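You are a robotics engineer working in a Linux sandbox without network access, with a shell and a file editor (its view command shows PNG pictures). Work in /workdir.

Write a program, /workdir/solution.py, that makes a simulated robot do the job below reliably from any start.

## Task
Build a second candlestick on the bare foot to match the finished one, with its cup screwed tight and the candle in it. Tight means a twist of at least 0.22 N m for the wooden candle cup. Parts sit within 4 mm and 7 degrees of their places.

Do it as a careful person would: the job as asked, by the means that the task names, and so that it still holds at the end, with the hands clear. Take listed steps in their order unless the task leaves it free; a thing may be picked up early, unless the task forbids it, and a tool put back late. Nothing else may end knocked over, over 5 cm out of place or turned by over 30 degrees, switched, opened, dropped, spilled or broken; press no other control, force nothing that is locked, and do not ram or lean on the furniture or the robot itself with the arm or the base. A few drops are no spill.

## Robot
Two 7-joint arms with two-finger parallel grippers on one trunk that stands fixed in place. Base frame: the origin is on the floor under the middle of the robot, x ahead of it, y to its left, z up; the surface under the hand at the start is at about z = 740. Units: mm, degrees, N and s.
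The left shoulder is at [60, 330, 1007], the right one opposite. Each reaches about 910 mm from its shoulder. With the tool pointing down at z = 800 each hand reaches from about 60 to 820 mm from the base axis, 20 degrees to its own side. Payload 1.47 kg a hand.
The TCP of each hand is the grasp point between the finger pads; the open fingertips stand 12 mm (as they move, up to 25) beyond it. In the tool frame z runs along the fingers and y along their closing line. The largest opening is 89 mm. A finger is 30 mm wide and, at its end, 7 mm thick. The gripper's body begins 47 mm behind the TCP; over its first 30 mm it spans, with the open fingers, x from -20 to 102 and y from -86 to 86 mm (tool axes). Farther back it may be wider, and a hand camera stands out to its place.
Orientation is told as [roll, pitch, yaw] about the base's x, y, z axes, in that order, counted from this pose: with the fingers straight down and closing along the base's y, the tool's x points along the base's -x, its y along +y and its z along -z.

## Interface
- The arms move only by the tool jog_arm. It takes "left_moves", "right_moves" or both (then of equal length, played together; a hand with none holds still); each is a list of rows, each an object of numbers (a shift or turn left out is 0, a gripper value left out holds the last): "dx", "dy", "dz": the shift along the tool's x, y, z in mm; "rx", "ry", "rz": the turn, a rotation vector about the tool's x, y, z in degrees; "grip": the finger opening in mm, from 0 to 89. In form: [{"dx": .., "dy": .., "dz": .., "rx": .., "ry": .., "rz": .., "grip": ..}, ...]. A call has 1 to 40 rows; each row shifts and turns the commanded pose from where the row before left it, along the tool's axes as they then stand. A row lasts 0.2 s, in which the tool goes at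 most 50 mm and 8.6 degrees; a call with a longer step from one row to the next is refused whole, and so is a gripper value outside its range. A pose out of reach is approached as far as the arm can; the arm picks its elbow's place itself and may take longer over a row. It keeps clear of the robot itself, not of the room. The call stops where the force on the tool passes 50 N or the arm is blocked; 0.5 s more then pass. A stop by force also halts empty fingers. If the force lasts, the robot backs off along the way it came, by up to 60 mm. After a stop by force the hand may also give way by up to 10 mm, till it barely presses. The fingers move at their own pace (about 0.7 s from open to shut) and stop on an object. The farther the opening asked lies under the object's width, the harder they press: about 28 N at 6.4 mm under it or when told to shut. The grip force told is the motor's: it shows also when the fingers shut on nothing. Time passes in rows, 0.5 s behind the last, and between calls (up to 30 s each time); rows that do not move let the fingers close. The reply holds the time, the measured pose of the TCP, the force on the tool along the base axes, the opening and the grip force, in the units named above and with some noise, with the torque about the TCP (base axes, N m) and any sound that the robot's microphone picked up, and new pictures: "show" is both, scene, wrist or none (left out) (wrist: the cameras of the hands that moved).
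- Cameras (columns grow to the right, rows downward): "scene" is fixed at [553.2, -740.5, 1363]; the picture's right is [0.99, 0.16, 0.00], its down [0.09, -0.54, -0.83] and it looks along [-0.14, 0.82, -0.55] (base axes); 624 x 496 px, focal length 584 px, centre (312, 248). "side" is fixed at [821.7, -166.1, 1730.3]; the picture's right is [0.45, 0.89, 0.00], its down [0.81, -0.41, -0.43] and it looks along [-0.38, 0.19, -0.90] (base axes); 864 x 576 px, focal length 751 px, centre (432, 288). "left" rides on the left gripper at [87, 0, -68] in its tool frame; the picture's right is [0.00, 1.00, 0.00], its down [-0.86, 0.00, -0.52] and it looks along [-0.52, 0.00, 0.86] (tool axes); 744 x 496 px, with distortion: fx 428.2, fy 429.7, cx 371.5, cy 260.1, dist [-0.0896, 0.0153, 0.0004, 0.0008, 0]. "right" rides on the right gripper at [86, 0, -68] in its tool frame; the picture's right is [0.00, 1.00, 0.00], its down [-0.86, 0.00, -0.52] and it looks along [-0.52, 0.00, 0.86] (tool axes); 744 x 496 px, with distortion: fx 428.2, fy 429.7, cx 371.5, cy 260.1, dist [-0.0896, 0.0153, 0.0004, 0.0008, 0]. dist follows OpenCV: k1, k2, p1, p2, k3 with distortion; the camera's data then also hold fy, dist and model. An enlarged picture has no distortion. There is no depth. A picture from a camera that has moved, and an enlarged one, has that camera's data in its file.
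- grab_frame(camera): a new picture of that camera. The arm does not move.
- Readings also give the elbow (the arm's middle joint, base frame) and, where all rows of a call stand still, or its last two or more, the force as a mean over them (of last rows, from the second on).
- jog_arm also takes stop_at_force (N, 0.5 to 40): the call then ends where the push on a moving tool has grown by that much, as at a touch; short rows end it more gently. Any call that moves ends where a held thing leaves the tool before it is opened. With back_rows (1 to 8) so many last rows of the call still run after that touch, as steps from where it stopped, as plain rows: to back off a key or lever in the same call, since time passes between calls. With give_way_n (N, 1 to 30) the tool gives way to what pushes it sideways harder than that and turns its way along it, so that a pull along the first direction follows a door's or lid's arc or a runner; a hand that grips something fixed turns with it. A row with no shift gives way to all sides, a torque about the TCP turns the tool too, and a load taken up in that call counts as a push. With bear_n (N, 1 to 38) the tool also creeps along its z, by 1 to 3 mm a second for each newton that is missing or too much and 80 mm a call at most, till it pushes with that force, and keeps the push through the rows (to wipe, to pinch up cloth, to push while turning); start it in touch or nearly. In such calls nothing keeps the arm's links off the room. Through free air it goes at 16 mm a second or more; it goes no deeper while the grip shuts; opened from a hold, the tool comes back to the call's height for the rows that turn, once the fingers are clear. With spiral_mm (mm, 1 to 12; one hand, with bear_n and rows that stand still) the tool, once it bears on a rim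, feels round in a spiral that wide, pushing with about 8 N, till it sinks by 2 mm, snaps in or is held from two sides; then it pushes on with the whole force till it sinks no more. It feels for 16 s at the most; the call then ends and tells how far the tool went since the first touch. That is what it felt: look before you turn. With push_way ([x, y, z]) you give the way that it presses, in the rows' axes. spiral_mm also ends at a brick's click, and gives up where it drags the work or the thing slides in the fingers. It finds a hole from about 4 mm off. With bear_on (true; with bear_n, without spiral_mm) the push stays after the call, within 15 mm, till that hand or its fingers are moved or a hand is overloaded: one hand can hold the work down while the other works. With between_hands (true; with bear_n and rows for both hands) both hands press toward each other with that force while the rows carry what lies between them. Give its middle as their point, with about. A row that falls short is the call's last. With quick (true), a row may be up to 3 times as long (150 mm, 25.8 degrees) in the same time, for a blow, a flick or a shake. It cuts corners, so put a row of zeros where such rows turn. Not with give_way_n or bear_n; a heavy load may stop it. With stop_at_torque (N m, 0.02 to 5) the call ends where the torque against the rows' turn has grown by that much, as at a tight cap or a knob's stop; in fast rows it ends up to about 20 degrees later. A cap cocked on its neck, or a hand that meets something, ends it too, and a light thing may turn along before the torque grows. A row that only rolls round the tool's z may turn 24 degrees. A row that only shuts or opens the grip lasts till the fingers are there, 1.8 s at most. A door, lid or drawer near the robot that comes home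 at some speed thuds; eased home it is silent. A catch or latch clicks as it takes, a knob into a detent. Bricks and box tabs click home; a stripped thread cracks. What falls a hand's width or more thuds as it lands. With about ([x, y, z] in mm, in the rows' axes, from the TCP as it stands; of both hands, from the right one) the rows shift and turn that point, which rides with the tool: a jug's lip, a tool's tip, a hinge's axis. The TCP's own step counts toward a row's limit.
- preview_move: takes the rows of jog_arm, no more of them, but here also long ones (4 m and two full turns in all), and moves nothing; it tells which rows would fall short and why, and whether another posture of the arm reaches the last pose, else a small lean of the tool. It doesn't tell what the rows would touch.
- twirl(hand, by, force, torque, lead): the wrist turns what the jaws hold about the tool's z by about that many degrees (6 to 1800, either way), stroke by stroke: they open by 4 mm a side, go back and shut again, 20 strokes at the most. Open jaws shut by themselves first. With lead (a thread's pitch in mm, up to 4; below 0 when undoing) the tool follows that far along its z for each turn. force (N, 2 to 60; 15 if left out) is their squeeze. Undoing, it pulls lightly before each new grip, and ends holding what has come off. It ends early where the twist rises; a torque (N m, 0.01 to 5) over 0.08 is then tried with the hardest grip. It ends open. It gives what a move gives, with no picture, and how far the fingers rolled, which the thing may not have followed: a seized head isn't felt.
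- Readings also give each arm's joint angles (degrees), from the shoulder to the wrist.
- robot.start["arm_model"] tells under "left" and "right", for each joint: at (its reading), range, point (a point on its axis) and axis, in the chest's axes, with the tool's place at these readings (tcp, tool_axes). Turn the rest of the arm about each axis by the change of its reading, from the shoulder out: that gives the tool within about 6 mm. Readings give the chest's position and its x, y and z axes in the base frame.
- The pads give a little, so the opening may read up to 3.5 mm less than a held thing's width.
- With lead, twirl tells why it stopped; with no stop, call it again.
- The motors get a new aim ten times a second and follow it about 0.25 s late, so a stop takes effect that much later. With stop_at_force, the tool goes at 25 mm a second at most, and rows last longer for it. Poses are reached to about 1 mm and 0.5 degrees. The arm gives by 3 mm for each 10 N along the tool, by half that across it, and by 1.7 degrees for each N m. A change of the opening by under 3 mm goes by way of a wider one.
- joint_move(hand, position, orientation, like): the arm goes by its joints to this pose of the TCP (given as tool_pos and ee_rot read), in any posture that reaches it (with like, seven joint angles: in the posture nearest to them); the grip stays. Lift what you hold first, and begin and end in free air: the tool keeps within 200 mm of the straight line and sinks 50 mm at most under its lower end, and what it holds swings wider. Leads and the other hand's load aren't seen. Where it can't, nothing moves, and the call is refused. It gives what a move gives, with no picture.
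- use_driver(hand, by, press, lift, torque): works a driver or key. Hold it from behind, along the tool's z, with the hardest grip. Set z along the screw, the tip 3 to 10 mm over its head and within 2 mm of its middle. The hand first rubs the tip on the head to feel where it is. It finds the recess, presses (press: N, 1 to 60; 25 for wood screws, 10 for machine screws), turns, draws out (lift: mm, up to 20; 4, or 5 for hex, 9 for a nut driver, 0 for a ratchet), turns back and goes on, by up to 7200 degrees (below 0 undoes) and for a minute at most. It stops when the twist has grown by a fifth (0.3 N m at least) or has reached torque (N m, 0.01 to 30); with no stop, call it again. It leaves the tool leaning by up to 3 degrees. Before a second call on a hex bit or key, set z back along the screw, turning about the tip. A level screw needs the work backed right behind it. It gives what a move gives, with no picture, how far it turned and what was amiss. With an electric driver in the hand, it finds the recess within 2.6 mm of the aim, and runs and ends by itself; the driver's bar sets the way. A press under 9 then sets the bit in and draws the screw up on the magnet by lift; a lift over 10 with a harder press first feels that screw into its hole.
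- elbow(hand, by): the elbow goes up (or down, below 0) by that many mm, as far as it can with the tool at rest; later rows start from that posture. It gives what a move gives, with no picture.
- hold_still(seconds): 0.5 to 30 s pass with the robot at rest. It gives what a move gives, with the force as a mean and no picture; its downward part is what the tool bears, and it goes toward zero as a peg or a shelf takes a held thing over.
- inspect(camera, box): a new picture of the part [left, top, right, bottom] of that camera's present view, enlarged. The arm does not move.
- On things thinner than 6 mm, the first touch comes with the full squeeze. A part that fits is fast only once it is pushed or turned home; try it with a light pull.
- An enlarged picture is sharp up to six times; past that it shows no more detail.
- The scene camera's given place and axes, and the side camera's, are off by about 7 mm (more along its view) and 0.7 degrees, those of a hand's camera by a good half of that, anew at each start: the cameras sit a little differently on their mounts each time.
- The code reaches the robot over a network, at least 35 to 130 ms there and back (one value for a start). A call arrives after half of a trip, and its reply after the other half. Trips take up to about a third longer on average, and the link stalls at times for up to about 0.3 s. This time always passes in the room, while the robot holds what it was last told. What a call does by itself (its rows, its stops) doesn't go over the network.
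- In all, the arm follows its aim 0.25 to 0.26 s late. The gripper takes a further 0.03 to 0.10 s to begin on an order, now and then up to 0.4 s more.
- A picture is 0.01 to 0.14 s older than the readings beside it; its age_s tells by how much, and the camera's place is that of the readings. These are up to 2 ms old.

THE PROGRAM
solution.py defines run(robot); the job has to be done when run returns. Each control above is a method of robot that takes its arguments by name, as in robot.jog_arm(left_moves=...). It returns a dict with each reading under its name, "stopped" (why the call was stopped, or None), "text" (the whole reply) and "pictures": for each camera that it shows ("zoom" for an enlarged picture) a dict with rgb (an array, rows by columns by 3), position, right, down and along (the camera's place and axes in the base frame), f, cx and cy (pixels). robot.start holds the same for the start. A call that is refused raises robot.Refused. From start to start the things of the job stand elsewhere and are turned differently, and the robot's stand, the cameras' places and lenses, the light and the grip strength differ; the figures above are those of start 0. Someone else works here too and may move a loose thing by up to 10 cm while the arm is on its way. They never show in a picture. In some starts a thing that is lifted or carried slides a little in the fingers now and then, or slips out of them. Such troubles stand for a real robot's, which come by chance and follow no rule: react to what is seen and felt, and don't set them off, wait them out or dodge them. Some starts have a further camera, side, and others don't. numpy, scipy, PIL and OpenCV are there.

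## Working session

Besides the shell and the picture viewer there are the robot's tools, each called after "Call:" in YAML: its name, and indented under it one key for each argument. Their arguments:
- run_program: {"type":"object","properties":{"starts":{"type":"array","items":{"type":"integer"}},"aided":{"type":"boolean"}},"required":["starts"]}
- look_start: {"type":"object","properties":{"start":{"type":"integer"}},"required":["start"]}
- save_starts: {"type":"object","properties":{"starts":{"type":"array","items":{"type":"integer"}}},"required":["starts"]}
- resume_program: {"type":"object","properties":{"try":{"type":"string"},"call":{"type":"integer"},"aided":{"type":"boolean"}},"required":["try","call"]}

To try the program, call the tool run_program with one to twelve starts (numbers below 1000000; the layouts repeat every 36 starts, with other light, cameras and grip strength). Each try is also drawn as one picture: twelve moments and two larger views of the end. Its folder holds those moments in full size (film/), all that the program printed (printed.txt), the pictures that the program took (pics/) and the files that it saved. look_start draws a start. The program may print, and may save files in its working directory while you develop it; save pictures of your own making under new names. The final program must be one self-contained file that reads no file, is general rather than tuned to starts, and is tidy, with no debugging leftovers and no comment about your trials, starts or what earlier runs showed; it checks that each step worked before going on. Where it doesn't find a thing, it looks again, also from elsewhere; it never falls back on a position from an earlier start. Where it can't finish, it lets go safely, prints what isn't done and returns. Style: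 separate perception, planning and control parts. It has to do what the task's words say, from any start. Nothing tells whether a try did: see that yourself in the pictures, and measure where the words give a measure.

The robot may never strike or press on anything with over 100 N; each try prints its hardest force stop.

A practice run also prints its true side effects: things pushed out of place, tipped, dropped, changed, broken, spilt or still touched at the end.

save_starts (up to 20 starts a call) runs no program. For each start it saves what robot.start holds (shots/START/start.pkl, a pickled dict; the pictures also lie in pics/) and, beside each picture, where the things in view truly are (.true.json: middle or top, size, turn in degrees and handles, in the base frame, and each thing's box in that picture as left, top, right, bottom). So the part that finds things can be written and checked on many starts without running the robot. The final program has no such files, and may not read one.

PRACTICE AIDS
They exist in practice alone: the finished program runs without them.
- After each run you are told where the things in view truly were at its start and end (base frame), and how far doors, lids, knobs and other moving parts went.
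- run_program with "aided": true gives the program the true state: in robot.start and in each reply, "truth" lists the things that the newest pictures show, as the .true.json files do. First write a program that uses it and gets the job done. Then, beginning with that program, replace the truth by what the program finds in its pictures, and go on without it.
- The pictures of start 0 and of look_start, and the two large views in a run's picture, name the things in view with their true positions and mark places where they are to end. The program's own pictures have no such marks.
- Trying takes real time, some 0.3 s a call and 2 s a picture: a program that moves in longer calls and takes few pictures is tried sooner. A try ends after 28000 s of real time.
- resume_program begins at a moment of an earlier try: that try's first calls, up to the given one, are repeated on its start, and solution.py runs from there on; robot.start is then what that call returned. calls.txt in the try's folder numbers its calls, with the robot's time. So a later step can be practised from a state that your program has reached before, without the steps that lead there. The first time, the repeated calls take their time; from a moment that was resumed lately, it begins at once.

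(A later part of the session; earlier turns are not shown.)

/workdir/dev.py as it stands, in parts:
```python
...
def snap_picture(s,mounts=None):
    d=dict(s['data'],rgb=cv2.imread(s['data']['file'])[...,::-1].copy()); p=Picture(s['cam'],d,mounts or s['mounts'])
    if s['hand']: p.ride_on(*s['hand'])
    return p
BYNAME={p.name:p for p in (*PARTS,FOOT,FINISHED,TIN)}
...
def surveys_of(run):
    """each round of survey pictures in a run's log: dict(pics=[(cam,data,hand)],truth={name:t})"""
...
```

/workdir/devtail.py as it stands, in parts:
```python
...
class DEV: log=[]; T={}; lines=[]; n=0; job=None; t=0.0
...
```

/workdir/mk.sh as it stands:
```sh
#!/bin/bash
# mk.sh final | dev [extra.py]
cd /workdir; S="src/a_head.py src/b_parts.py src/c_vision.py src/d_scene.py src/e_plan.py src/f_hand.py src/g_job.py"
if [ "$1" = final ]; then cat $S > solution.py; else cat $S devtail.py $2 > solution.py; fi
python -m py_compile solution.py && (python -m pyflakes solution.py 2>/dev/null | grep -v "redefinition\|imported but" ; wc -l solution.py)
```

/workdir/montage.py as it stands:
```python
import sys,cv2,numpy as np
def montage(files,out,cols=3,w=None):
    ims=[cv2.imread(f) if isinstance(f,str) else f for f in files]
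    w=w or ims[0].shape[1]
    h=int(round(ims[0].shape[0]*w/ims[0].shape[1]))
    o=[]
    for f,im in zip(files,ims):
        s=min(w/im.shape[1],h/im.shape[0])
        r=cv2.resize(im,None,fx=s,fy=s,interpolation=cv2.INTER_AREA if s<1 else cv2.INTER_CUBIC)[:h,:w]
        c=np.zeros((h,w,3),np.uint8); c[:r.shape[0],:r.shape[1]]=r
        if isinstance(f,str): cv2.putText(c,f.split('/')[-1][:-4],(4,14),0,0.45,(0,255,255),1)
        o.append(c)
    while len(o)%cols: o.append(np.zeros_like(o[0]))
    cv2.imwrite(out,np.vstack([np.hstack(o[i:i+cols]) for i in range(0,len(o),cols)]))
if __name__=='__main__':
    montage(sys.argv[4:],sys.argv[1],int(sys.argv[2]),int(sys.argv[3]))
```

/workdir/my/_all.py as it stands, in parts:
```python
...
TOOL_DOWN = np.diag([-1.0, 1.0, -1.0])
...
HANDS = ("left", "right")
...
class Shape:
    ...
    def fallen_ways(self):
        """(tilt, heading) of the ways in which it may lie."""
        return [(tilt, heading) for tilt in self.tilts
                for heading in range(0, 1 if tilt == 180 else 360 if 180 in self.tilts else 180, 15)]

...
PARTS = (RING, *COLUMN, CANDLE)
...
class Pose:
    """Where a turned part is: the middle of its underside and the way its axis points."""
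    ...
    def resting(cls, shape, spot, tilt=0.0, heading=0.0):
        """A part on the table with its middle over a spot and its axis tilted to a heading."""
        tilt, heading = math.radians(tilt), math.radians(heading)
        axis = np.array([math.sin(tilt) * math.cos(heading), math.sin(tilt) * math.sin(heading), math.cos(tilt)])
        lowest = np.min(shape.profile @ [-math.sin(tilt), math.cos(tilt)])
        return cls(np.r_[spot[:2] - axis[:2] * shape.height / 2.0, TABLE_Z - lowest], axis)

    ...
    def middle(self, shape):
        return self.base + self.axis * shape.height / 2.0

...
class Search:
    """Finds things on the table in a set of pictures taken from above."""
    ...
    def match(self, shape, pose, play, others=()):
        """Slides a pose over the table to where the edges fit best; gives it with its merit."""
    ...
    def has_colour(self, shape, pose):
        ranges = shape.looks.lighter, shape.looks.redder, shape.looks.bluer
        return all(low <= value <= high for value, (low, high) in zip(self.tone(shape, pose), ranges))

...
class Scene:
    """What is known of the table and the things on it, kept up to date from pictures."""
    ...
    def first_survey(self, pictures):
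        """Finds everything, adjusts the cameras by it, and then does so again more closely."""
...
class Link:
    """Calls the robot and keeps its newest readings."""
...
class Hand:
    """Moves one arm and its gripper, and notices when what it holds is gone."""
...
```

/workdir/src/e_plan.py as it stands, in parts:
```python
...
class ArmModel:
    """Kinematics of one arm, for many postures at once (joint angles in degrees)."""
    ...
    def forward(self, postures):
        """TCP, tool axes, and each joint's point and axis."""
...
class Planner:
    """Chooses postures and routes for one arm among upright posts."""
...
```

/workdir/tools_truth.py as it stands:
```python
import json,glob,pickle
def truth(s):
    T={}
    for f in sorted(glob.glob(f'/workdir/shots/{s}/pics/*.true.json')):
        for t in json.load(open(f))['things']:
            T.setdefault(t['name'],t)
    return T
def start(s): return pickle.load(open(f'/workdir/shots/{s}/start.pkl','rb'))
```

```bash
cd /workdir && cat src/c_vision.py; cat dev.py t_why.py
```

```text
# --------------------------------------------------------------------------------------
# Perception: outlines in single pictures
# --------------------------------------------------------------------------------------

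@dataclass(frozen=True)
class Pose:
    """Where a turned part is: the middle of its underside and the way its axis points."""
    base: np.ndarray
    axis: np.ndarray = field(default_factory=UP.copy)

    @classmethod
    def resting(cls, shape, spot, tilt=0.0, heading=0.0):
        """A part on the table with its middle over a spot and its axis tilted to a heading."""
        tilt, heading = math.radians(tilt), math.radians(heading)
        axis = np.array([math.sin(tilt) * math.cos(heading), math.sin(tilt) * math.sin(heading), math.cos(tilt)])
        lowest = np.min(shape.profile @ [-math.sin(tilt), math.cos(tilt)])
        return cls(np.r_[spot[:2] - axis[:2] * shape.height / 2.0, TABLE_Z - lowest], axis)

    def frame(self, eye):
        """The part's own axes, with x turned towards the eye."""
        side = unit(np.cross(self.axis, eye - self.base + 1e-6))
        return np.column_stack([np.cross(side, self.axis), side, self.axis])

    def middle(self, shape):
        return self.base + self.axis * shape.height / 2.0

    def reversed(self, shape):
        return Pose(self.base + self.axis * shape.height, -self.axis)


def hidden_by(shape, pose, points, eye):
    """Which points the part hides from the eye."""
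    frame = pose.frame(eye)
    local, rays = (points - pose.base) @ frame, unit(eye - points) @ frame
    flat = np.maximum(np.sum(rays[:, :2] ** 2, 1), 1e-9)
    nearest = -np.sum(local[:, :2] * rays[:, :2], 1) / flat
    spare = shape.radius ** 2 - np.sum((local[:, :2] + nearest[:, None] * rays[:, :2]) ** 2, 1)
    half = np.sqrt(np.maximum(spare, 0.0) / flat)
    ends = (np.array([0.0, shape.height]) - local[:, 2:]) / np.where(rays[:, 2:], rays[:, 2:], 1e-9)
    first = np.maximum.reduce([nearest - half, ends.min(1), np.full(len(points), 0.5)])
    last = np.minimum(nearest + half, ends.max(1))
    distances = first[:, None] + (last - first)[:, None] * np.linspace(0.0, 1.0, 28) ** 2
    inside = shape.contains(local[:, None] + distances[..., None] * rays[:, None])
    return (last > first) & inside.any(1)


@dataclass
class Outline:
    """Points on the edges that a part shows, with the edges' run and the surface's normal."""
    points: np.ndarray
    tangents: np.ndarray
    normals: np.ndarray
    is_limb: np.ndarray

    @classmethod
    def of(cls, shape, pose, eye, spacing):
        frame = pose.frame(eye)
        distance, _, height = (eye - pose.base) @ frame
        rows, travelled = [], 0.5

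        def add(radius, z, angles, run, normal, is_limb):
            radial = np.c_[np.cos(angles), np.sin(angles), 0.0 * angles]
            tangents = np.cross(UP, radial) if run is None else run[0] * radial + run[1] * UP
            rows.append(np.c_[np.reshape(radius, (-1, 1)) * radial + np.reshape(z, (-1, 1)) * UP, tangents,
                              normal[0] * radial + normal[1] * UP, np.broadcast_to(is_limb, len(angles))])

        for index, (radius, z) in enumerate(shape.profile):
            before, after = shape.normals[index - 1], shape.normals[index]
            if radius > 0 and before[0] * after[1] > before[1] * after[0]:
                count = int(2.0 * math.pi * radius / spacing) + 4
                angles = (np.arange(count) + 0.37 * index) * 2.0 * math.pi / count
                faces = [n[0] * (distance * np.cos(angles) - radius) + n[1] * (height - z) > 0
                         for n in (before, after)]
                limb = faces[0] != faces[1]
                keep = limb | (faces[0] & faces[1] & (before @ after < 0.5))
                add(radius, z, angles[keep], None, before + after, limb[keep])
            run = shape.profile[(index + 1) % len(shape.profile)] - (radius, z)
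            if after[0] > 0.05:
                cosine = (radius - after[1] * (height - z) / after[0]) / max(distance, 1e-6)
                length = np.linalg.norm(run) * distance / math.hypot(distance, height - z)
                count, travelled = divmod(travelled + length / spacing, 1.0)
                count = int(count)
                if abs(cosine) < 1.0 and count:
                    shares = np.tile((np.arange(count) + 0.5) / count, 2)
                    add(radius + shares * run[0], z + shares * run[1],
                        np.repeat([math.acos(cosine), -math.acos(cosine)], count), unit(run), after, True)
        rows = np.vstack(rows)
        outline = cls(pose.base + rows[:, :3] @ frame.T, rows[:, 3:6] @ frame.T, rows[:, 6:9] @ frame.T,
                      rows[:, 9] > 0)
        return outline.where(~hidden_by(shape, pose, outline.points, eye))

    def where(self, keep):
        return Outline(self.points[keep], self.tangents[keep], self.normals[keep], self.is_limb[keep])


class Picture:
    """One camera frame: where points appear in it, and what is seen there."""

    def __init__(self, camera, data, mounts):
        self.camera, self.mounts = camera, mounts
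        self.given_position = np.array(data["position"], float)
        self.given_axes = Rotation.from_matrix(
            np.column_stack([data["right"], data["down"], data["along"]])).as_matrix()
        self.focal = np.array([data["f"], data.get("fy", data["f"])], float)
        self.centre = np.array([data["cx"], data["cy"]], float)
        self.distortion = np.array(data.get("dist", np.zeros(5)), float)
        self.colours = np.asarray(data["rgb"], np.float32)
        self.usable = np.zeros(self.colours.shape[:2], np.uint8)
        self.usable[3:-3, 3:-3] = 1

    @property
    def eye(self):
        return self.given_position + self.given_axes @ self.mounts[self.camera][:3]

    @property
    def axes(self):
        return self.given_axes @ turn(self.mounts[self.camera][3:])

    def project(self, points):
        local = (points - self.eye) @ self.axes
        flat = np.clip(local[..., :2] / np.maximum(local[..., 2:], 1.0), -1.4, 1.4)
        k1, k2, p1, p2, k3 = self.distortion
        x, y = flat[..., 0], flat[..., 1]
        r2 = x * x + y * y
        gain = 1.0 + r2 * (k1 + r2 * (k2 + r2 * k3))
        return self.centre + self.focal * np.stack([x * gain + 2 * p1 * x * y + p2 * (r2 + 2 * x * x),
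                                                    y * gain + 2 * p2 * x * y + p1 * (r2 + 2 * y * y)], -1)

    def pixels_per_mm(self, point):
        return self.focal[0] / max((point - self.eye) @ self.axes[:, 2], 20.0)

    def cover(self, points, margin=0):
        """Leaves the convex hull of the points out of all measurements."""
        hull = cv2.convexHull(np.round(self.project(points)).astype(np.int32))
        cv2.fillConvexPoly(self.usable, hull, 0)
        cv2.polylines(self.usable, [hull], True, 0, 2 * margin + 1)

    def ride_on(self, position, rotation, opening):
        """Ties the camera to the pose of its hand, and leaves out the fingers."""
        self.given_position = position + rotation @ CAMERA_ON_HAND
        half, tip = opening / 2.0, fingertip(opening)
        for side in (-1.0, 1.0):
            pad = [(x, half + y, tip - z) for x in (-15, 15) for y, z in ((0, 0), (7, 0), (0, 38), (9, 38))]
            link = [(x, half + y, tip - z) for x in (-12, 12) for y, z in ((0, 30), (10, 16), (22, 36), (45, 62), (0, 62))]
            for corners in (pad, link):
                self.cover(position + (np.array(corners) * [1.0, side, 1.0]) @ rotation.T,
                           6 if self.mounts[self.camera].any() else 20)

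    def shows(self, pixels):
        columns, rows = np.moveaxis(np.round(pixels).astype(int), -1, 0)
        return self.usable[np.clip(rows, 0, self.usable.shape[0] - 1),
                           np.clip(columns, 0, self.usable.shape[1] - 1)] > 0

    def sample(self, image, pixels):
        flat = pixels.reshape(len(pixels), -1, 2).astype(np.float32)
        values = cv2.remap(image, flat, None, cv2.INTER_LINEAR, borderMode=cv2.BORDER_REPLICATE)
        return values.reshape(*pixels.shape[:-1], -1)

    def greenness(self):
        red, green, blue = np.moveaxis(cv2.GaussianBlur(self.colours, (0, 0), 0.7), -1, 0)
        return (green - red) / (red + green + blue + 20.0)

    def edge_map(self):
        """For each pixel and each of eight directions, how clearly an edge runs across it."""
        smooth = cv2.GaussianBlur(self.colours, (0, 0), 0.8)
        gain = 1.0 / (0.25 * cv2.blur(smooth.mean(2), (7, 7)) + 9.0)
        right, down = (cv2.Sobel(smooth, cv2.CV_32F, *order) for order in ((1, 0), (0, 1)))
        slopes = np.stack([np.linalg.norm(math.cos(angle) * right + math.sin(angle) * down, axis=2)
                           for angle in np.arange(8) * math.pi / 8.0], -1)
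        return np.tanh(np.maximum(slopes - 1.3 * np.roll(slopes, 4, 2), 0.0) * gain[..., None]).astype(np.float16)

    def edges(self, shape, pose, others=(), density=40, floor=TABLE_Z):
        """The visible outline, its pixels and the outward directions across it."""
        scale = self.pixels_per_mm(pose.middle(shape))
        outline = Outline.of(shape, pose, self.eye, max(2.0 / scale, 6.3 * min(shape.radius, 35.0) / density))
        keep = outline.points[:, 2] > floor + 2.0
        for other, its_pose in others:
            keep &= ~hidden_by(other, its_pose, outline.points, self.eye)
        outline = outline.where(keep)
        pixels = self.project(outline.points)
        along = unit(self.project(outline.points + 0.1 * outline.tangents) - pixels)
        across = along[:, ::-1] * [1.0, -1.0]
        outward = np.sum((self.project(outline.points + 0.1 * outline.normals) - pixels) * across, 1)
        across *= np.where(outward < 0, -1.0, 1.0)[:, None]
        keep = self.shows(pixels)
        return outline.where(keep), pixels[keep], across[keep], keep.mean() if len(keep) else 0.0

    def edge_strength(self, shape, pixels, across, offsets, blur):
        """How much of an edge lies at each offset across the outline; 1 is a clear one."""
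        along = across[:, ::-1] * [1.0, -1.0]
        step = offsets[1] - offsets[0]
        margin = int(3.0 * blur / step) + 1
        wide = np.arange(-margin, len(offsets) + margin) * step + offsets[0]
        grid = (pixels[:, None, None] + wide[:, None, None] * across[:, None, None]
                + np.linspace(-2.0, 2.0, 5)[:, None] * blur * along[:, None, None])
        values = self.sample(self.greenness if shape.looks is GREEN else self.colours, grid).mean(2)
        slope = ndimage.gaussian_filter1d(values, blur / step, 1, order=1) * (math.hypot(blur, 0.9) / step)
        if shape.looks is GREEN:
            strength = np.maximum(-slope[..., 0], 0.0) / 0.015
        else:
            strength = np.linalg.norm(slope, axis=2) / (0.04 * values.mean((1, 2))[:, None] + 1.5)
        return strength[:, margin:-margin]


@dataclass
class Fit:
    """A part's pose as one picture shows it."""
    pose: Pose
    support: float
    visible: float
    point: np.ndarray = None
    covariance: np.ndarray = None


def fit_outline(picture, shape, pose, slides, swings=(), others=()):
    """Moves a part until its outline lies on the picture's edges.

    Slides are shifts and swings rotation vectors, each as long as it is likely to be needed.
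    """
    slides, swings = np.reshape(slides, (-1, 3)), np.reshape(swings, (-1, 3))
    count, start = len(slides), pose
    scale = picture.pixels_per_mm(pose.middle(shape))
    blur = max(0.7, 0.7 * shape.roughness * scale)
    noise = math.hypot(0.3, shape.roughness * scale)
    total = np.zeros(count + len(swings) + 1)
    for share in (1.0, 0.3, 0.0, 0.0, 0.0):
        outline, pixels, across, visible = picture.edges(shape, pose, others, 110,
                                                         TABLE_Z + pose.base[2] - start.base[2])
        if len(pixels) < 12:
            return Fit(start, 0.0, 0.0)
        pivot = outline.points.mean(0)
        moves = [*slides, *(np.cross(swing, outline.points - pivot) for swing in swings)]
        jacobian = np.column_stack([np.sum((picture.project(outline.points + 0.05 * move) - pixels) * across, 1)
                                    * 20.0 for move in moves] + [0.5 * noise * outline.is_limb])
        pixels = pixels + (total[-1] * jacobian[:, -1:]) * across
        reach = 5.0 * noise + 2.5 * share * np.linalg.norm(jacobian, axis=1).max()
        offsets = np.arange(-reach, reach + 0.25, max(0.25, blur / 3.0))
        strength = picture.edge_strength(shape, pixels, across, offsets, blur)
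        if share:
            step = share * np.r_[best_shift(share * jacobian[:, :-1], offsets, strength), 0.0]
        else:
            found, clear = nearest_edges(offsets, strength, reach)
            step = np.zeros(len(total))
            for _ in range(4):
                trust = 0.3 * clear / (noise + (found - jacobian @ step) ** 2 / (2.0 * noise)) ** 2
                normal, pull = (jacobian.T * trust) @ jacobian, (jacobian.T * trust) @ found
                caution = np.r_[np.full(count, 0.05), np.ones(len(total) - count)]
                step = np.linalg.solve(normal + np.diag(caution), pull - caution * total)
        total += step
        spin = turn(step[count:-1] @ swings)
        pose = Pose(pivot + step[:count] @ slides + spin @ (pose.base - pivot), spin @ pose.axis)
    support = np.mean(clear * (np.abs(found - jacobian @ step) < 2.5 * noise))
    covariance = slides.T @ np.linalg.inv(normal + np.diag(caution))[:count, :count] @ slides
    return Fit(pose, float(support), visible, pivot + step[:count] @ slides, covariance)


def held_pose(picture, shape, expected, across):
    """The pose of a part in the fingers, which close across it; it may have slid down or swung."""
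    middle = expected.middle(shape)

    def fit(drop, swing, plays):
        axis = turn(swing * across) @ expected.axis
        result = Fit(Pose(middle - drop * UP - axis * shape.height / 2.0, axis), 0.0, 0.0)
        for play in plays:
            slides = [play * np.cross(across, UP), play * UP, 0.5 * across]
            result = fit_outline(picture, shape, result.pose, slides, [0.025 * play * across])
        return result

    def merit(trial):
        sideways = np.linalg.norm((trial.pose.middle(shape) - middle)[:2])
        return trial.support - 0.006 * sideways - 0.002 * angle_between(trial.pose.axis, expected.axis)

    best = fit(0.0, 0.0, [1.0])
    if best.support < 0.93:
        drops = np.arange(0.0, min(0.8 * shape.height, 36.0), 7.0)
        slid = max((fit(*start, [3.0, 1.5]) for start in itertools.product(drops, (-0.14, 0.0, 0.14))), key=merit)
        best = slid if merit(slid) > merit(best) + 0.04 else best
    if best.support < 0.6:
        return expected
    if np.linalg.norm(best.pose.base - expected.base) > 4.5 or angle_between(best.pose.axis, expected.axis) > 4.0:
        return best.pose
    return Pose((best.pose.base + expected.base) / 2.0, expected.axis)


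def best_shift(jacobian, offsets, strength):
    """The step, tried on a grid, by which the outline meets the most edges."""
    _, sizes, ways = np.linalg.svd(jacobian, full_matrices=False)
    pitch = offsets[1] - offsets[0]
    wanted = 2.5 * sizes / math.sqrt(len(jacobian)) / pitch
    coarseness = 2.0
    while np.prod(2 * np.round(wanted / coarseness) + 1) > 3000:
        coarseness *= 1.2
    ranges = [np.linspace(-2.5, 2.5, 2 * n + 1) if n else [0.0]
              for n in np.round(wanted / coarseness).astype(int)]
    trials = np.stack(np.meshgrid(*ranges), -1).reshape(-1, len(ranges)) @ ways
    met = ndimage.gaussian_filter1d(np.tanh(strength), 0.5 * coarseness, 1)
    index = np.clip(np.round((trials @ jacobian.T - offsets[0]) / pitch).astype(int), 0, len(offsets) - 1)
    merit = met[np.arange(len(jacobian)), index].mean(1)
    return trials[np.argmax(merit * (1.0 - 0.01 * np.sum(trials ** 2, 1)))]


def nearest_edges(offsets, strength, reach):
    """For each line across the outline, where its likeliest edge is and how clear."""
    before, peak, after = strength[:, :-2], strength[:, 1:-1], strength[:, 2:]
    merit = np.where((peak > before) & (peak >= after), np.sqrt(np.minimum(peak, 4.0)), 0.0)
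    merit *= np.exp(-2.0 * (offsets[1:-1] / reach) ** 2)
    rows, best = np.arange(len(strength)), merit.argmax(1)
    before, peak, after = before[rows, best], peak[rows, best], after[rows, best]
    between = np.clip(0.5 * (after - before) / np.maximum(2.0 * peak - before - after, 1e-6), -0.5, 0.5)
    clear = np.clip((peak - 0.2) / 0.6, 0.0, 1.0) * (merit[rows, best] > 0)
    return offsets[1:-1][best] + between * (offsets[1] - offsets[0]), clear


"""offline helpers: from dev import *"""
import pickle,json,glob,time,os,sys
def _src(*names): return ''.join(open(f'/workdir/src/{f}.py').read() for f in names if os.path.exists(f'/workdir/src/{f}.py'))
open('/workdir/my/_all.py','w').write(_src('a_head','b_parts','c_vision','d_scene','e_plan','f_hand','g_job'))
sys.path.insert(0,'/workdir/my')
from _all import *
from montage import montage
from tools_truth import truth,start
np.set_printoptions(precision=2,suppress=True,linewidth=170)
NM={'candlestick foot':FOOT,'boxwood ring':RING,'turned bell':BELL,'long twist':LONG_TWIST,'wooden bead':BEAD,'short twist':SHORT_TWIST,'wooden collar':COLLAR,'small pillar candle':CANDLE,'wooden candle cup':CUP,'wood stain tin':TIN}
def loadpic(f):
    d=json.load(open(f[:-4]+'.json')); d['rgb']=cv2.imread(f)[...,::-1].copy(); return d
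def draw(pic,items,box=None,k=3):
    """items: (shape,pose,colour)"""
    P=[(pic.edges(s,p,(),110)[1],c) for s,p,c in items]
    if box is None:
        A=np.vstack([p for p,c in P]+[pic.project(items[0][1].base[None])]); m=(A.min(0)+A.max(0))/2; h=max((A.max(0)-A.min(0)).max()*0.65,20); k=200/h; box=(m[0]-h,m[1]-h,m[0]+h,m[1]+h)
    M=np.array([[k,0,-box[0]*k],[0,k,-box[1]*k]],float)
    im=cv2.warpAffine((255*(pic.colours[...,::-1]/255)**0.75*(0.6+0.4*pic.usable[...,None])).astype('u1'),M,(int((box[2]-box[0])*k),int((box[3]-box[1])*k)),flags=cv2.INTER_CUBIC)
    for p,c in P:
        for q in p@M[:,:2].T+M[:,2]: cv2.circle(im,(int(q[0]*16),int(q[1]*16)),14,c,-1,cv2.LINE_AA,4)
    return im
def label(im,t):
    cv2.putText(im,t,(3,14),0,0.5,(0,0,0),3); cv2.putText(im,t,(3,14),0,0.5,(0,255,255),1); return im
def hand_pose(r,h): return np.array(r[h+'_tool_pos']),Rotation.from_euler('xyz',r[h+'_ee_rot'],degrees=True).as_matrix()@TOOL_DOWN,r[h+'_opening']
def survey_data(run):
    """list of (camera,data,hand pose) and truth dict"""
    s=int(run.split('start')[1]); T=truth(s%36); out=[]
    if os.path.exists(f'runs/{run}/log.pkl'):
        for tag,r in pickle.load(open(f'runs/{run}/log.pkl','rb')):
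            if tag.startswith(('survey','parked')):
                cam,d=list(r['pictures'].items())[0]; out.append((cam,d,hand_pose(r,cam) if cam in HANDS else None))
                for t in r['truth']: T[t['name']]=t
    else:
        for f in sorted(glob.glob(f'runs/{run}/pics/*.png')):
            if '/000_' in f: continue
            cam=f[:-4].split('_')[-1]; d=loadpic(f); hp=None
            if cam in HANDS:
                R=np.column_stack([d['right'],d['down'],d['along']])@np.array([[0,1,0],[-.857,0,-.515],[-.515,0,.857]]); hp=(np.array(d['position'])-R@CAMERA_ON_HAND,R,88.6)
            out.append((cam,d,hp))
    return out,T
def pictures(data,mounts):
    P=[]
    for cam,d,hp in data:
        p=Picture(cam,d,mounts); P.append(p)
        if hp: p.ride_on(*hp)
    return P
RUNS=[f'017_start{s}' for s in (2,9,15,17,20,22,31,34)]+[f'018_start{s}' for s in (1,12,19,32)]
def snaps(run): return pickle.load(open(f'/workdir/my/snap_{run}.pkl','rb'))
def snap_picture(s,mounts=None):
    d=dict(s['data'],rgb=cv2.imread(s['data']['file'])[...,::-1].copy()); p=Picture(s['cam'],d,mounts or s['mounts'])
    if s['hand']: p.ride_on(*s['hand'])
    return p
BYNAME={p.name:p for p in (*PARTS,FOOT,FINISHED,TIN)}
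def snap_shape(name,s): return candlestick('foot',[BYNAME[b] for b in s['built']]) if name=='foot' and s['built'] else BYNAME[name]
TRUE_NAMES=dict(NM,**{'finished candlestick':FINISHED})
def surveys_of(run):
    """each round of survey pictures in a run's log: dict(pics=[(cam,data,hand)],truth={name:t})"""
    st,log=pickle.load(open(f'/workdir/runs/{run}/log.pkl','rb'))
    files=[f for f in sorted(glob.glob(f'/workdir/runs/{run}/pics/*.png'),key=lambda f:int(os.path.basename(f).split('_')[0])) if '/000_' not in f]
    T={}; out=[]; k=0; cur=None; last=None
    for t in st.get('truth') or []:
        if t['name'] in TRUE_NAMES: T[TRUE_NAMES[t['name']].name]=t
    now=dict(st)
    for n,(c,a,r) in enumerate(log):
        now.update(r)
        for t in r.get('truth') or []:
            if t['name'] in TRUE_NAMES: T[TRUE_NAMES[t['name']].name]=t
        if c=='jog_arm' and any('grip' not in x for h in HANDS for x in a.get(h+'_moves',[])): cur=None
        for cam,d in r.get('pictures',{}).items():
            d=dict(d,file=files[k]); k+=1
            if cam=='scene': cur=dict(pics=[],n=n); out.append(cur)
            if cur is not None: cur['pics'].append(dict(cam=cam,data=d,hand=hand_pose(now,cam) if cam in HANDS else None)); cur['truth']=dict(T)
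    return [s for s in out if len(s['pics'])>4]
def true_state(T):
    f=np.array(T['foot']['centre']); built=[]; held=None
    for p in PARTS:
        c=np.array(T[p.name]['centre'])
        if np.linalg.norm(c[:2]-f[:2])<6 and abs(c[2]-740-SEATS[p]-p.height/2)<7: built.append(p)
        elif c[2]>830: held=p
    return built,held
from dev import *
run,k,name=sys.argv[1],int(sys.argv[2]),sys.argv[3]; NOSIDE='noside' in sys.argv
s=surveys_of(run); S=Scene(['left','right','scene']+['side']*(not NOSIDE))
pics=lambda s:[snap_picture(q,S.adjustment.mounts) for q in s['pics'] if not(NOSIDE and q['cam']=='side')]
S.first_survey(pics(s[0])); Q=Search(pics(s[k])); T=s[k]['truth']; c=np.array(T[name]['centre']); print(c,T[name]['tilt'],Q.table)
for sh in PARTS[1:]:
    p,m=Q.match(sh,Pose.resting(sh,c),2.5); print(sh.name,'%.2f'%m,p.base-c,Q.tone(sh,p),Q.has_colour(sh,p))
print({n:S.pose(n).base[:2].round() for n in S.things})
print([x for x in Q.spots(BYNAME[name],10,[(a,b) for a,b in S.solids() if a.radius>35])])
im=cv2.applyColorMap(np.clip(Q.oddness*400,0,255).astype('u1'),cv2.COLORMAP_VIRIDIS); cv2.circle(im,tuple(((c[:2]-Q.CORNER)/3).astype(int)[::-1].tolist()),14,(0,0,255),1)
cv2.imwrite('my/one.png',np.vstack([cv2.imread('my/one.png')[:480],np.pad(im[::-1,::-1],((0,0),(0,1000),(0,0)))]))
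```

```bash
cd /workdir && tail -30 runs/026_start122/calls.txt | cut -c1-330; cat runs/026_start122/printed.txt | cut -c1-600 | tail; grep -il "refused" runs/*/trace.txt runs/*/printed.txt
```

```text
412 613.7 s grab_frame
413 615.4 s joint_move
414 617.1 s joint_move
415 618.1 s hold_still
416 618.2 s grab_frame
417 620.0 s joint_move
418 621.7 s joint_move
419 623.3 s joint_move
420 652.9 s jog_arm
421 654.5 s joint_move
422 656.1 s joint_move
423 657.8 s joint_move
424 660.8 s jog_arm
425 661.8 s hold_still
426 661.9 s grab_frame
427 664.7 s jog_arm
428 665.7 s hold_still
429 665.8 s grab_frame
430 666.9 s jog_arm
431 667.6 s jog_arm
432 668.3 s jog_arm
433 669.1 s jog_arm
434 670.7 s jog_arm
435 672.5 s jog_arm
436 673.3 s jog_arm
437 674.1 s jog_arm
438 674.9 s jog_arm
439 675.8 s jog_arm
440 676.5 s jog_arm
441 677.4 s jog_arm
cup seen 0.0 true 0;
candle seen 0.0 true 0;
long twist seen 0.0 true 0;
bead seen 0.0 true 180;
short twist seen 90 true 90; [joint_move was refused: it found no way there; nothing moved] [joint_move was refused: it found no way there; nothing moved] [joint_move was refused: it found no way there; nothing moved] [joint_move was refused: it found no way there; nothing moved] [joint_move was refused: it found no way there; nothing moved] [joint_move was refused: it found no way there; nothing moved] [joint_move was refused: it found no way there; nothing moved]
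END t 677.4 calls 441 cpu 182 left ['put the ring on', 'put the bell on', 'put the long twist on', 'put the bead on', 'put the short twist on', 'put the collar on', 'put the cup on', 'put the candle on', 'screw the cup tight']
runs/026_start122/trace.txt
runs/026_start122/printed.txt
```

```bash
cd /workdir && cat > t_ref.py <<'E'
from dev import *
st,log=pickle.load(open('runs/026_start122/log.pkl','rb'))
now=dict(st)
for c,a,r in log[:435]: now.update(r)
q=np.array(now['left_joint angles']); print(q, now['left_tool_pos'], now['left_ee_rot'])
M=ArmModel(st['arm_model']['left'],np.array(st['chest position'])); P=Planner(M)
print(M.limits)
goal=P.PARKED
count=math.ceil(np.max(np.abs(goal-q)/[30,30,30,30,70,70,70]))
for p in np.linspace(q,goal,count+1):
    pos,rot,_,_=M.forward(p); print(p,pos[0],Rotation.from_matrix(rot[0]@TOOL_DOWN).as_euler('xyz',degrees=True))
for c,a,r in log[420:423]: print(a, r['left_joint angles'])
E
python t_ref.py
```

```text
[  47.3   32.5  -35.6   96.5 -129.5  -36.3  -55.4] [566.2, 53.3, 875.0] [0.2, -29.9, -39.6]
[[-175.  175.]
 [-116.  118.]
 [-175.  175.]
 [  -3.  181.]
 [-175.  175.]
 [ -95.  178.]
 [-175.  175.]]
[  47.3   32.5  -35.6   96.5 -129.5  -36.3  -55.4] [565.96  52.76 875.31] [  0.14 -29.94 -39.54]
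[ 23.2    9.67 -23.73 107.   -86.33   5.13 -76.93] [ 728.05  272.74 1097.74] [-19.83 -62.62  29.9 ]
[ -0.9  -13.17 -11.87 117.5  -43.17  46.57 -98.47] [ 558.37  535.51 1142.34] [-17.84 -41.91  79.3 ]
[ -25.  -36.    0.  128.    0.   88. -120.] [ 323.97  452.88 1093.53] [ 0.  0. 85.]
{'hand': 'left', 'position': [559.6513682989787, 531.3612954884255, 1143.6823336891396], 'orientation': [-18.556016622515084, -42.23930487287011, 79.73234087391681], 'like': [0.9101005363615968, -13.453680518230332, -12.933333333333334, 117.67112627086607, -44.302917668450945, 46.67684992913264, -97.12415275792546]} [0.6, -13.1, -12.5, 117.3, -43.9, 47.2, -97.3]
{'hand': 'left', 'position': [725.6892061920245, 267.7089929965491, 1099.6526631706015], 'orientation': [-20.76638588975064, -62.783154662337225, 30.57615157849439], 'like': [24.020201072723193, 9.192638963539338, -23.966666666666665, 107.24225254173216, -87.50583533690188, 5.453699858265281, -75.44830551585093]} [22.7, 9.2, -22.5, 107.2, -87.9, 5.7, -75.2]
{'hand': 'left', 'position': [564.8433389993139, 53.691394403862205, 876.8860070543337], 'orientation': [5.54980409214301e-07, -30.000000357274168, -38.73296128127446], 'like': [47.13030160908478, 31.83895844530901, -35.0, 96.81337881259823, -130.70875300535283, -35.76945021260208, -53.772458273776394]} [48.0, 31.8, -36.0, 97.5, -129.7, -35.5, -54.7]
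```

```bash
cd /workdir && cat > x_ref.py <<'E'

def experiment(robot):
    st=pickle.load(open('/workdir/runs/026_start122/log.pkl','rb'))[0]
    robot.start.setdefault('arm_model',st['arm_model'])
    link=Link(robot); link.readings={**st,**robot.start}
    class J: pass
    DEV.job=J(); DEV.job.hands={h:Hand(link,h) for h in HANDS}; DEV.job.remaining=lambda:[]
    H=DEV.job.hands['left']; q=H.posture; print(q)
    def go(p,like=True):
        position, rotation, _, _ = H.model.forward(p)
        angles = Rotation.from_matrix(rotation[0] @ TOOL_DOWN).as_euler("xyz", degrees=True)
        try:
            k=dict(like=p.tolist()) if like else {}
            r=robot.joint_move(hand='left',position=position[0].tolist(),orientation=angles.tolist(),**k); link.readings.update(r); print('  ok',p,H.posture); return True
        except robot.Refused as e: print('  refused',p,e); return False
    for share in (1/3,1/6,0.25,0.3,0.4,0.5,2/3,1.0):
        print(share)
        if go(q+share*(Planner.PARKED-q)):
            if not go(q): 
                go(q+0.5*share*(Planner.PARKED-q)); go(q)
E
./mk.sh dev x_ref.py
```

```text
1944 solution.py
```

Call:
resume_program:
  try: "026_start122"
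  call: 435
  aided: true

```text
start 122: the program ran to its end; ended at 705 s after 16 calls; force stops 0; side effects: none; picture: runs/027_start122/film.png
truly, at the start (base frame, mm): candlestick foot middle [441.0, 41.0, 840.0], turned -95.0 degrees; boxwood ring middle [679.0, 183.0, 748.0], turned -170.0 degrees; turned bell middle [431.0, -95.0, 750.0], turned -138.0 degrees; long twist middle [443.0, 238.0, 771.0], turned 147.0 degrees; wooden bead middle [616.0, 335.0, 753.0], turned 145.0 degrees; short twist middle [624.0, -13.0, 759.0], turned -21.0 degrees; wooden collar middle [552.0, 94.0, 746.0], turned -103.0 degrees; small pillar candle middle [721.0, -41.0, 777.0], turned -103.0 degrees; wooden candle cup middle [574.0, -247.0, 756.0], turned -141.0 degrees
truly, at the end (base frame, mm): candlestick foot middle [441.0, 41.0, 840.0], turned -95.0 degrees; boxwood ring middle [679.0, 183.0, 748.0], turned -170.0 degrees; turned bell middle [431.0, -95.0, 750.0], turned -138.0 degrees; long twist middle [443.0, 241.0, 771.0], turned 143.0 degrees; wooden bead middle [616.0, 336.0, 753.0], turned 151.0 degrees; short twist middle [563.0, -25.0, 759.0], turned -77.0 degrees; wooden collar middle [552.0, 94.0, 746.0], turned -103.0 degrees; small pillar candle middle [659.0, -55.0, 762.0], turned -80.0 degrees; wooden candle cup middle [575.0, -249.0, 756.0], turned -134.0 degrees; finished candlestick middle [848.0, -50.0, 881.0], turned -90.0 degrees
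[  46.7   32.2  -34.8   96.4 -130.3  -36.1  -54.6]
0.3333333333333333
  ok [ 22.8   9.5 -23.2 106.9 -86.9   5.3 -76.4] [ 23.    9.5 -23.1 107.  -85.7   5.6 -77.6]
  ok [  46.7   32.2  -34.8   96.4 -130.3  -36.1  -54.6] [  47.2   32.3  -35.4   96.9 -128.9  -36.   -55.8]
0.16666666666666666
  ok [  34.8   20.8  -29.   101.7 -108.6  -15.4  -65.5] [  34.2   21.1  -28.1  100.7 -111.9  -15.4  -62.2]
  ok [  46.7   32.2  -34.8   96.4 -130.3  -36.1  -54.6] [  47.3   32.8  -36.    96.1 -129.3  -36.9  -55.1]
0.25
  ok [ 28.8  15.2 -26.1 104.3 -97.7  -5.1 -71. ] [ 27.   15.  -24.2 104.4 -98.3  -4.8 -70.7]
  ok [  46.7   32.2  -34.8   96.4 -130.3  -36.1  -54.6] [  47.2   32.4  -35.4   96.4 -130.1  -36.2  -54.6]
0.3
  ok [ 25.2  11.7 -24.4 105.9 -91.2   1.1 -74.2] [ 23.8  11.6 -22.7 106.1 -89.6   1.6 -75.9]
  ok [  46.7   32.2  -34.8   96.4 -130.3  -36.1  -54.6] [  47.    32.3  -35.1   96.4 -130.   -36.1  -54.5]
0.4
  ok [ 18.    4.9 -20.9 109.  -78.2  13.5 -80.8] [ 17.7   5.  -20.5 108.9 -78.3  13.5 -80.8]
  ok [  46.7   32.2  -34.8   96.4 -130.3  -36.1  -54.6] [  47.3   32.4  -35.3   96.5 -129.8  -36.1  -54.8]
0.5
  ok [ 10.9  -1.9 -17.4 112.2 -65.2  25.9 -87.3] [ 15.5  -2.  -21.8 112.2 -65.2  26.2 -87.4]
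  ok [  46.7   32.2  -34.8   96.4 -130.3  -36.1  -54.6] [  46.8   32.1  -34.6   96.4 -130.9  -35.8  -53.9]
0.6666666666666666
  ok [ -1.1 -13.3 -11.6 117.5 -43.4  46.6 -98.2] [ -1.3 -13.2 -11.4 117.4 -43.5  46.8 -98.2]
  ok [  46.7   32.2  -34.8   96.4 -130.3  -36.1  -54.6] [  46.3   31.9  -34.3   96.9 -130.1  -35.4  -55. ]
1.0
  ok [ -25.  -36.    0.  128.    0.   88. -120.] [ -22.3  -36.1   -1.8  127.9   -1.1   88.1 -118.6]
  ok [  46.7   32.2  -34.8   96.4 -130.3  -36.1  -54.6] [  47.4   32.6  -36.1   96.5 -128.8  -36.8  -55.7]
END t 0.0 calls 0 cpu 0 left []
```

```bash
cd /workdir && grep -n "SURVEYED\|SET DOWN\|APPROACH\|SETBACK" runs/026_start115/trace.txt | cut -c1-250 | head -30; cat runs/026_start115/printed.txt | cut -c1-400; cat t_one.py
```

```text
53:  61   70.5 SURVEYED [] foot[ 0.1 -0.6] finish[0.4 0.2] tin[ 916.  -388.8] ring[0.5 0.1] collar[-0.  -0.2] short [ 0.6 -0.3] long t[ 0.4 -0.3] bell[ 0.2 -0.5] cup[-0.4  0.8] bead[0.6 0.5] candle[ 0.5 -0. ]
54:  61   70.5 APPROACH cup right lean 0 heading 340.0 [ 766.6 -315.2  740. ] [   1.2   60.     0.    41.1    0.    79.  -158.8]
120: 134  190.5 SURVEYED [] foot[-0.  -0.8] finish[0.4 0. ] tin[-2.   1.2] ring[ 0.4 -0. ] collar[ 0.  -0.4] short [ 0.5 -0.4] long t[ 0.3 -0.5] bell[-0.  -0.6] bead[0.9 0.8] cup[-0.3 -0.4]/tilt180 candle[0.7 0.2]
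121: 134  190.5 APPROACH cup right lean 65 heading 240.0 [ 758.7 -382.4  772. ] [ -21.5   49.3    0.    78.7   74.4   68.6 -123.1]
138: 148  238.2 SET DOWN cup [ 530.5 -228.6  759.5] [ 0.6 -0.7  0.4]
195: 213  317.4 SURVEYED [] foot[ 0.1 -0.7] finish[ 0.4 -0. ] tin[-2.   1.2] ring[ 0.6 -0. ] collar[ 0.2 -0.3] short [ 0.7 -0.4] long t[ 0.5 -0.3] bell[ 0.1 -0.6] bead[1.1 0.6] cup[-1.4  3.1] candle[0.8 0.2]
196: 213  317.4 APPROACH candle left lean 40 heading 260.0 [ 446.8 -312.8  740. ] [ 53.1  42.7   0.   77.4  46.7  40.2 101.6]
263: 287  437.0 SURVEYED [] foot[ 0.1 -0.8] finish[ 0.5 -0. ] tin[-2.   1.2] ring[ 0.6 -0.1] collar[ 0.1 -0.4] short [ 0.7 -0.5] long t[ 0.4 -0.5] bell[ 0.  -0.6] bead[1.  0.9] cup[-1.7  3.9] candle[ 0.3 -0.3]/tilt90
264: 287  437.0 APPROACH candle right lean 30 heading 0.0 [ 473.9 -315.6  762.5] [ 27.1  35.8 -35.   87.9  17.   92.9 170.9]
283: 303  485.0 SET DOWN candle [ 480. -330.  740.] [0. 0. 1.]
341: 369  567.6 SURVEYED [] foot[ 0.1 -0.8] finish[ 0.5 -0.1] tin[-2.   1.2] ring[ 0.7 -0.1] collar[ 0.2 -0.3] short [ 0.7 -0.5] long t[ 0.5 -0.4] bell[ 0.1 -0.7] bead[1.  0.8] cup[-1.9  3.7] candle[0.3 0.4]
342: 369  567.6 APPROACH long twist left lean 40 heading 50.0 [652.5 218.6 740. ] [ 21.7  23.7   0.  106.6 -53.3  49.5 -72.2]
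408: 442  670.4 SURVEYED [] foot[ 0.2 -0.8] finish[ 0.5 -0.1] tin[-2.   1.2] ring[ 0.7 -0. ] collar[ 0.2 -0.3] short [ 0.7 -0.4] long t[-0.1 -0.1] bell[ 0.1 -0.6] cup[-1.5  3.9] bead[1.2 0.8] candle[0.3 0.5]
409: 442  670.4 APPROACH bead left lean 40 heading 20.0 [426.2   3.8 740. ] [ 55.    8.4   0.  130.5 -58.6  46.7 -60.9]
475: 515  780.9 SURVEYED [] foot[ 0.1 -0.9] finish[ 0.5 -0.1] tin[-2.   1.2] ring[ 0.7 -0.2] collar[ 0.2 -0.4] short [ 0.7 -0.4] long t[-0.1 -0.2] bell[ 0.1 -0.6] bead[1.3 0.8] cup[-1.4  3.6] candle[0.2 0.6]
476: 515  780.9 APPROACH short twist right lean 40 heading 40.0 [ 646.7 -226.4  740. ] [ 39.9  20.8 -35.  120.1  82.8  30.4  79.4]
538: 584  888.5 SURVEYED [] foot[ 0.2 -0.8] finish[ 0.5 -0.1] tin[-2.   1.2] ring[ 0.8 -0. ] collar[ 0.2 -0.3] long t[ 0.  -0.1] bell[-0.  -0.6] short [ 0.4 -0.1] bead[1.2 1.1] cup[-2.1  3.9] candle[0.3 0.7]
cup seen 180 true 180; seen 0.0 true 47;
candle seen 90 true 90; seen 0.0 true 0;
long twist seen 0.0 true 0;
bead seen 0.0 true 0;
short twist seen 0.0 true 180;
END t 888.5 calls 584 cpu 231 left ['put the ring on', 'put the bell on', 'put the long twist on', 'put the bead on', 'put the short twist on', 'put the collar on', 'put the cup on', 'put the candle on', 'screw the cup tight']
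from dev import *
run,k,name=sys.argv[1],int(sys.argv[2]),sys.argv[3]
s=surveys_of(run)[k]; t=s['truth'][name]; print({n:(t['centre'],t['tilt']) for n,t in s['truth'].items()}); c=np.array(t['centre']); row=[]
M={cam:np.zeros(6) for cam in ('left','right','scene','side')}
for q in s['pics']:
    p=snap_picture(q,M); u=p.project(c[None])[0]
    if not p.shows(u[None])[0]: continue
    h=110*p.pixels_per_mm(c); kk=120/h
    im=cv2.warpAffine(p.colours[...,::-1].astype('u1'),np.array([[kk,0,120-u[0]*kk],[0,kk,120-u[1]*kk]]),(240,240),flags=cv2.INTER_CUBIC)
    row.append(label(im,f"{q['cam']} {p.pixels_per_mm(c):.1f}"))
row=(row+[np.zeros((240,240,3),'u1')]*12)[:12]
cv2.imwrite('my/one.png',np.vstack([np.hstack(row[:6]),np.hstack(row[6:])]))
```

```bash
cd /workdir && python t_one.py 026_start115 2 cup && cat > t_why2.py <<'E'
from dev import *
run,k,name=sys.argv[1],int(sys.argv[2]),sys.argv[3]; NOSIDE='noside' in sys.argv
s=surveys_of(run); S=Scene(['left','right','scene']+['side']*(not NOSIDE))
pics=lambda s:[snap_picture(q,S.adjustment.mounts) for q in s['pics'] if not(NOSIDE and q['cam']=='side')]
S.first_survey(pics(s[0])); Q=Search(pics(s[k])); T=s[k]['truth']; c=np.array(T[name]['centre']); print(c,T[name]['tilt'],T[name].get('yaw'))
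sh=BYNAME[name]
R=[(Q.match(sh,Pose.resting(sh,c,*w),2.5),w) for w in [(0,0)]+sh.fallen_ways()]
print('standing',R[0][0][1],R[0][0][0].middle(sh)-c)
for (p,m),w in sorted(R,key=lambda r:-r[0][1])[:6]: print(w,'%.2f'%m,p.middle(sh)-c,Q.has_colour(sh,p))
for sh in PARTS[1:]:
    print(sh.name,T[sh.name]['tilt'],'%.2f'%Q.match(sh,Pose.resting(sh,np.array(T[sh.name]['centre'])),2.5)[1])
E
OMP_NUM_THREADS=2 python t_why2.py 026_start115 2 cup
```

```text
{'foot': ([558.0, -84.0, 840.0], 0), 'ring': ([746.0, 77.0, 748.0], 0), 'bell': ([610.0, -345.0, 750.0], 0), 'long twist': ([652.0, 219.0, 771.0], 0), 'bead': ([425.0, 3.0, 753.0], 0), 'short twist': ([646.0, -226.0, 759.0], 0), 'collar': ([559.0, 51.0, 746.0], 0), 'candle': ([446.0, -313.0, 777.0], 0), 'cup': ([517.0, -207.0, 760.0], 47), 'finished candlestick': ([848.0, -150.0, 881.0], 0), 'tin': ([918.0, -390.0, 799.0], 0)}
[ 517. -207.  760.] 47 -171.0
standing 0.7793411748958761 [-1.25  3.75 -4.  ]
(47, 120) 0.88 [1.25 0.   1.52] True
(47, 105) 0.87 [-1.25 -1.25  1.52] True
(47, 90) 0.82 [-2.5   0.    1.52] True
(47, 135) 0.81 [2.5  1.25 1.52] True
(0, 0) 0.78 [-1.25  3.75 -4.  ] True
(47, 75) 0.75 [-3.75  0.    1.52] True
bell 0 0.85
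long twist 0 0.87
bead 0 0.78
short twist 0 0.88
collar 0 0.91
cup 47 0.78
candle 0 0.73
```

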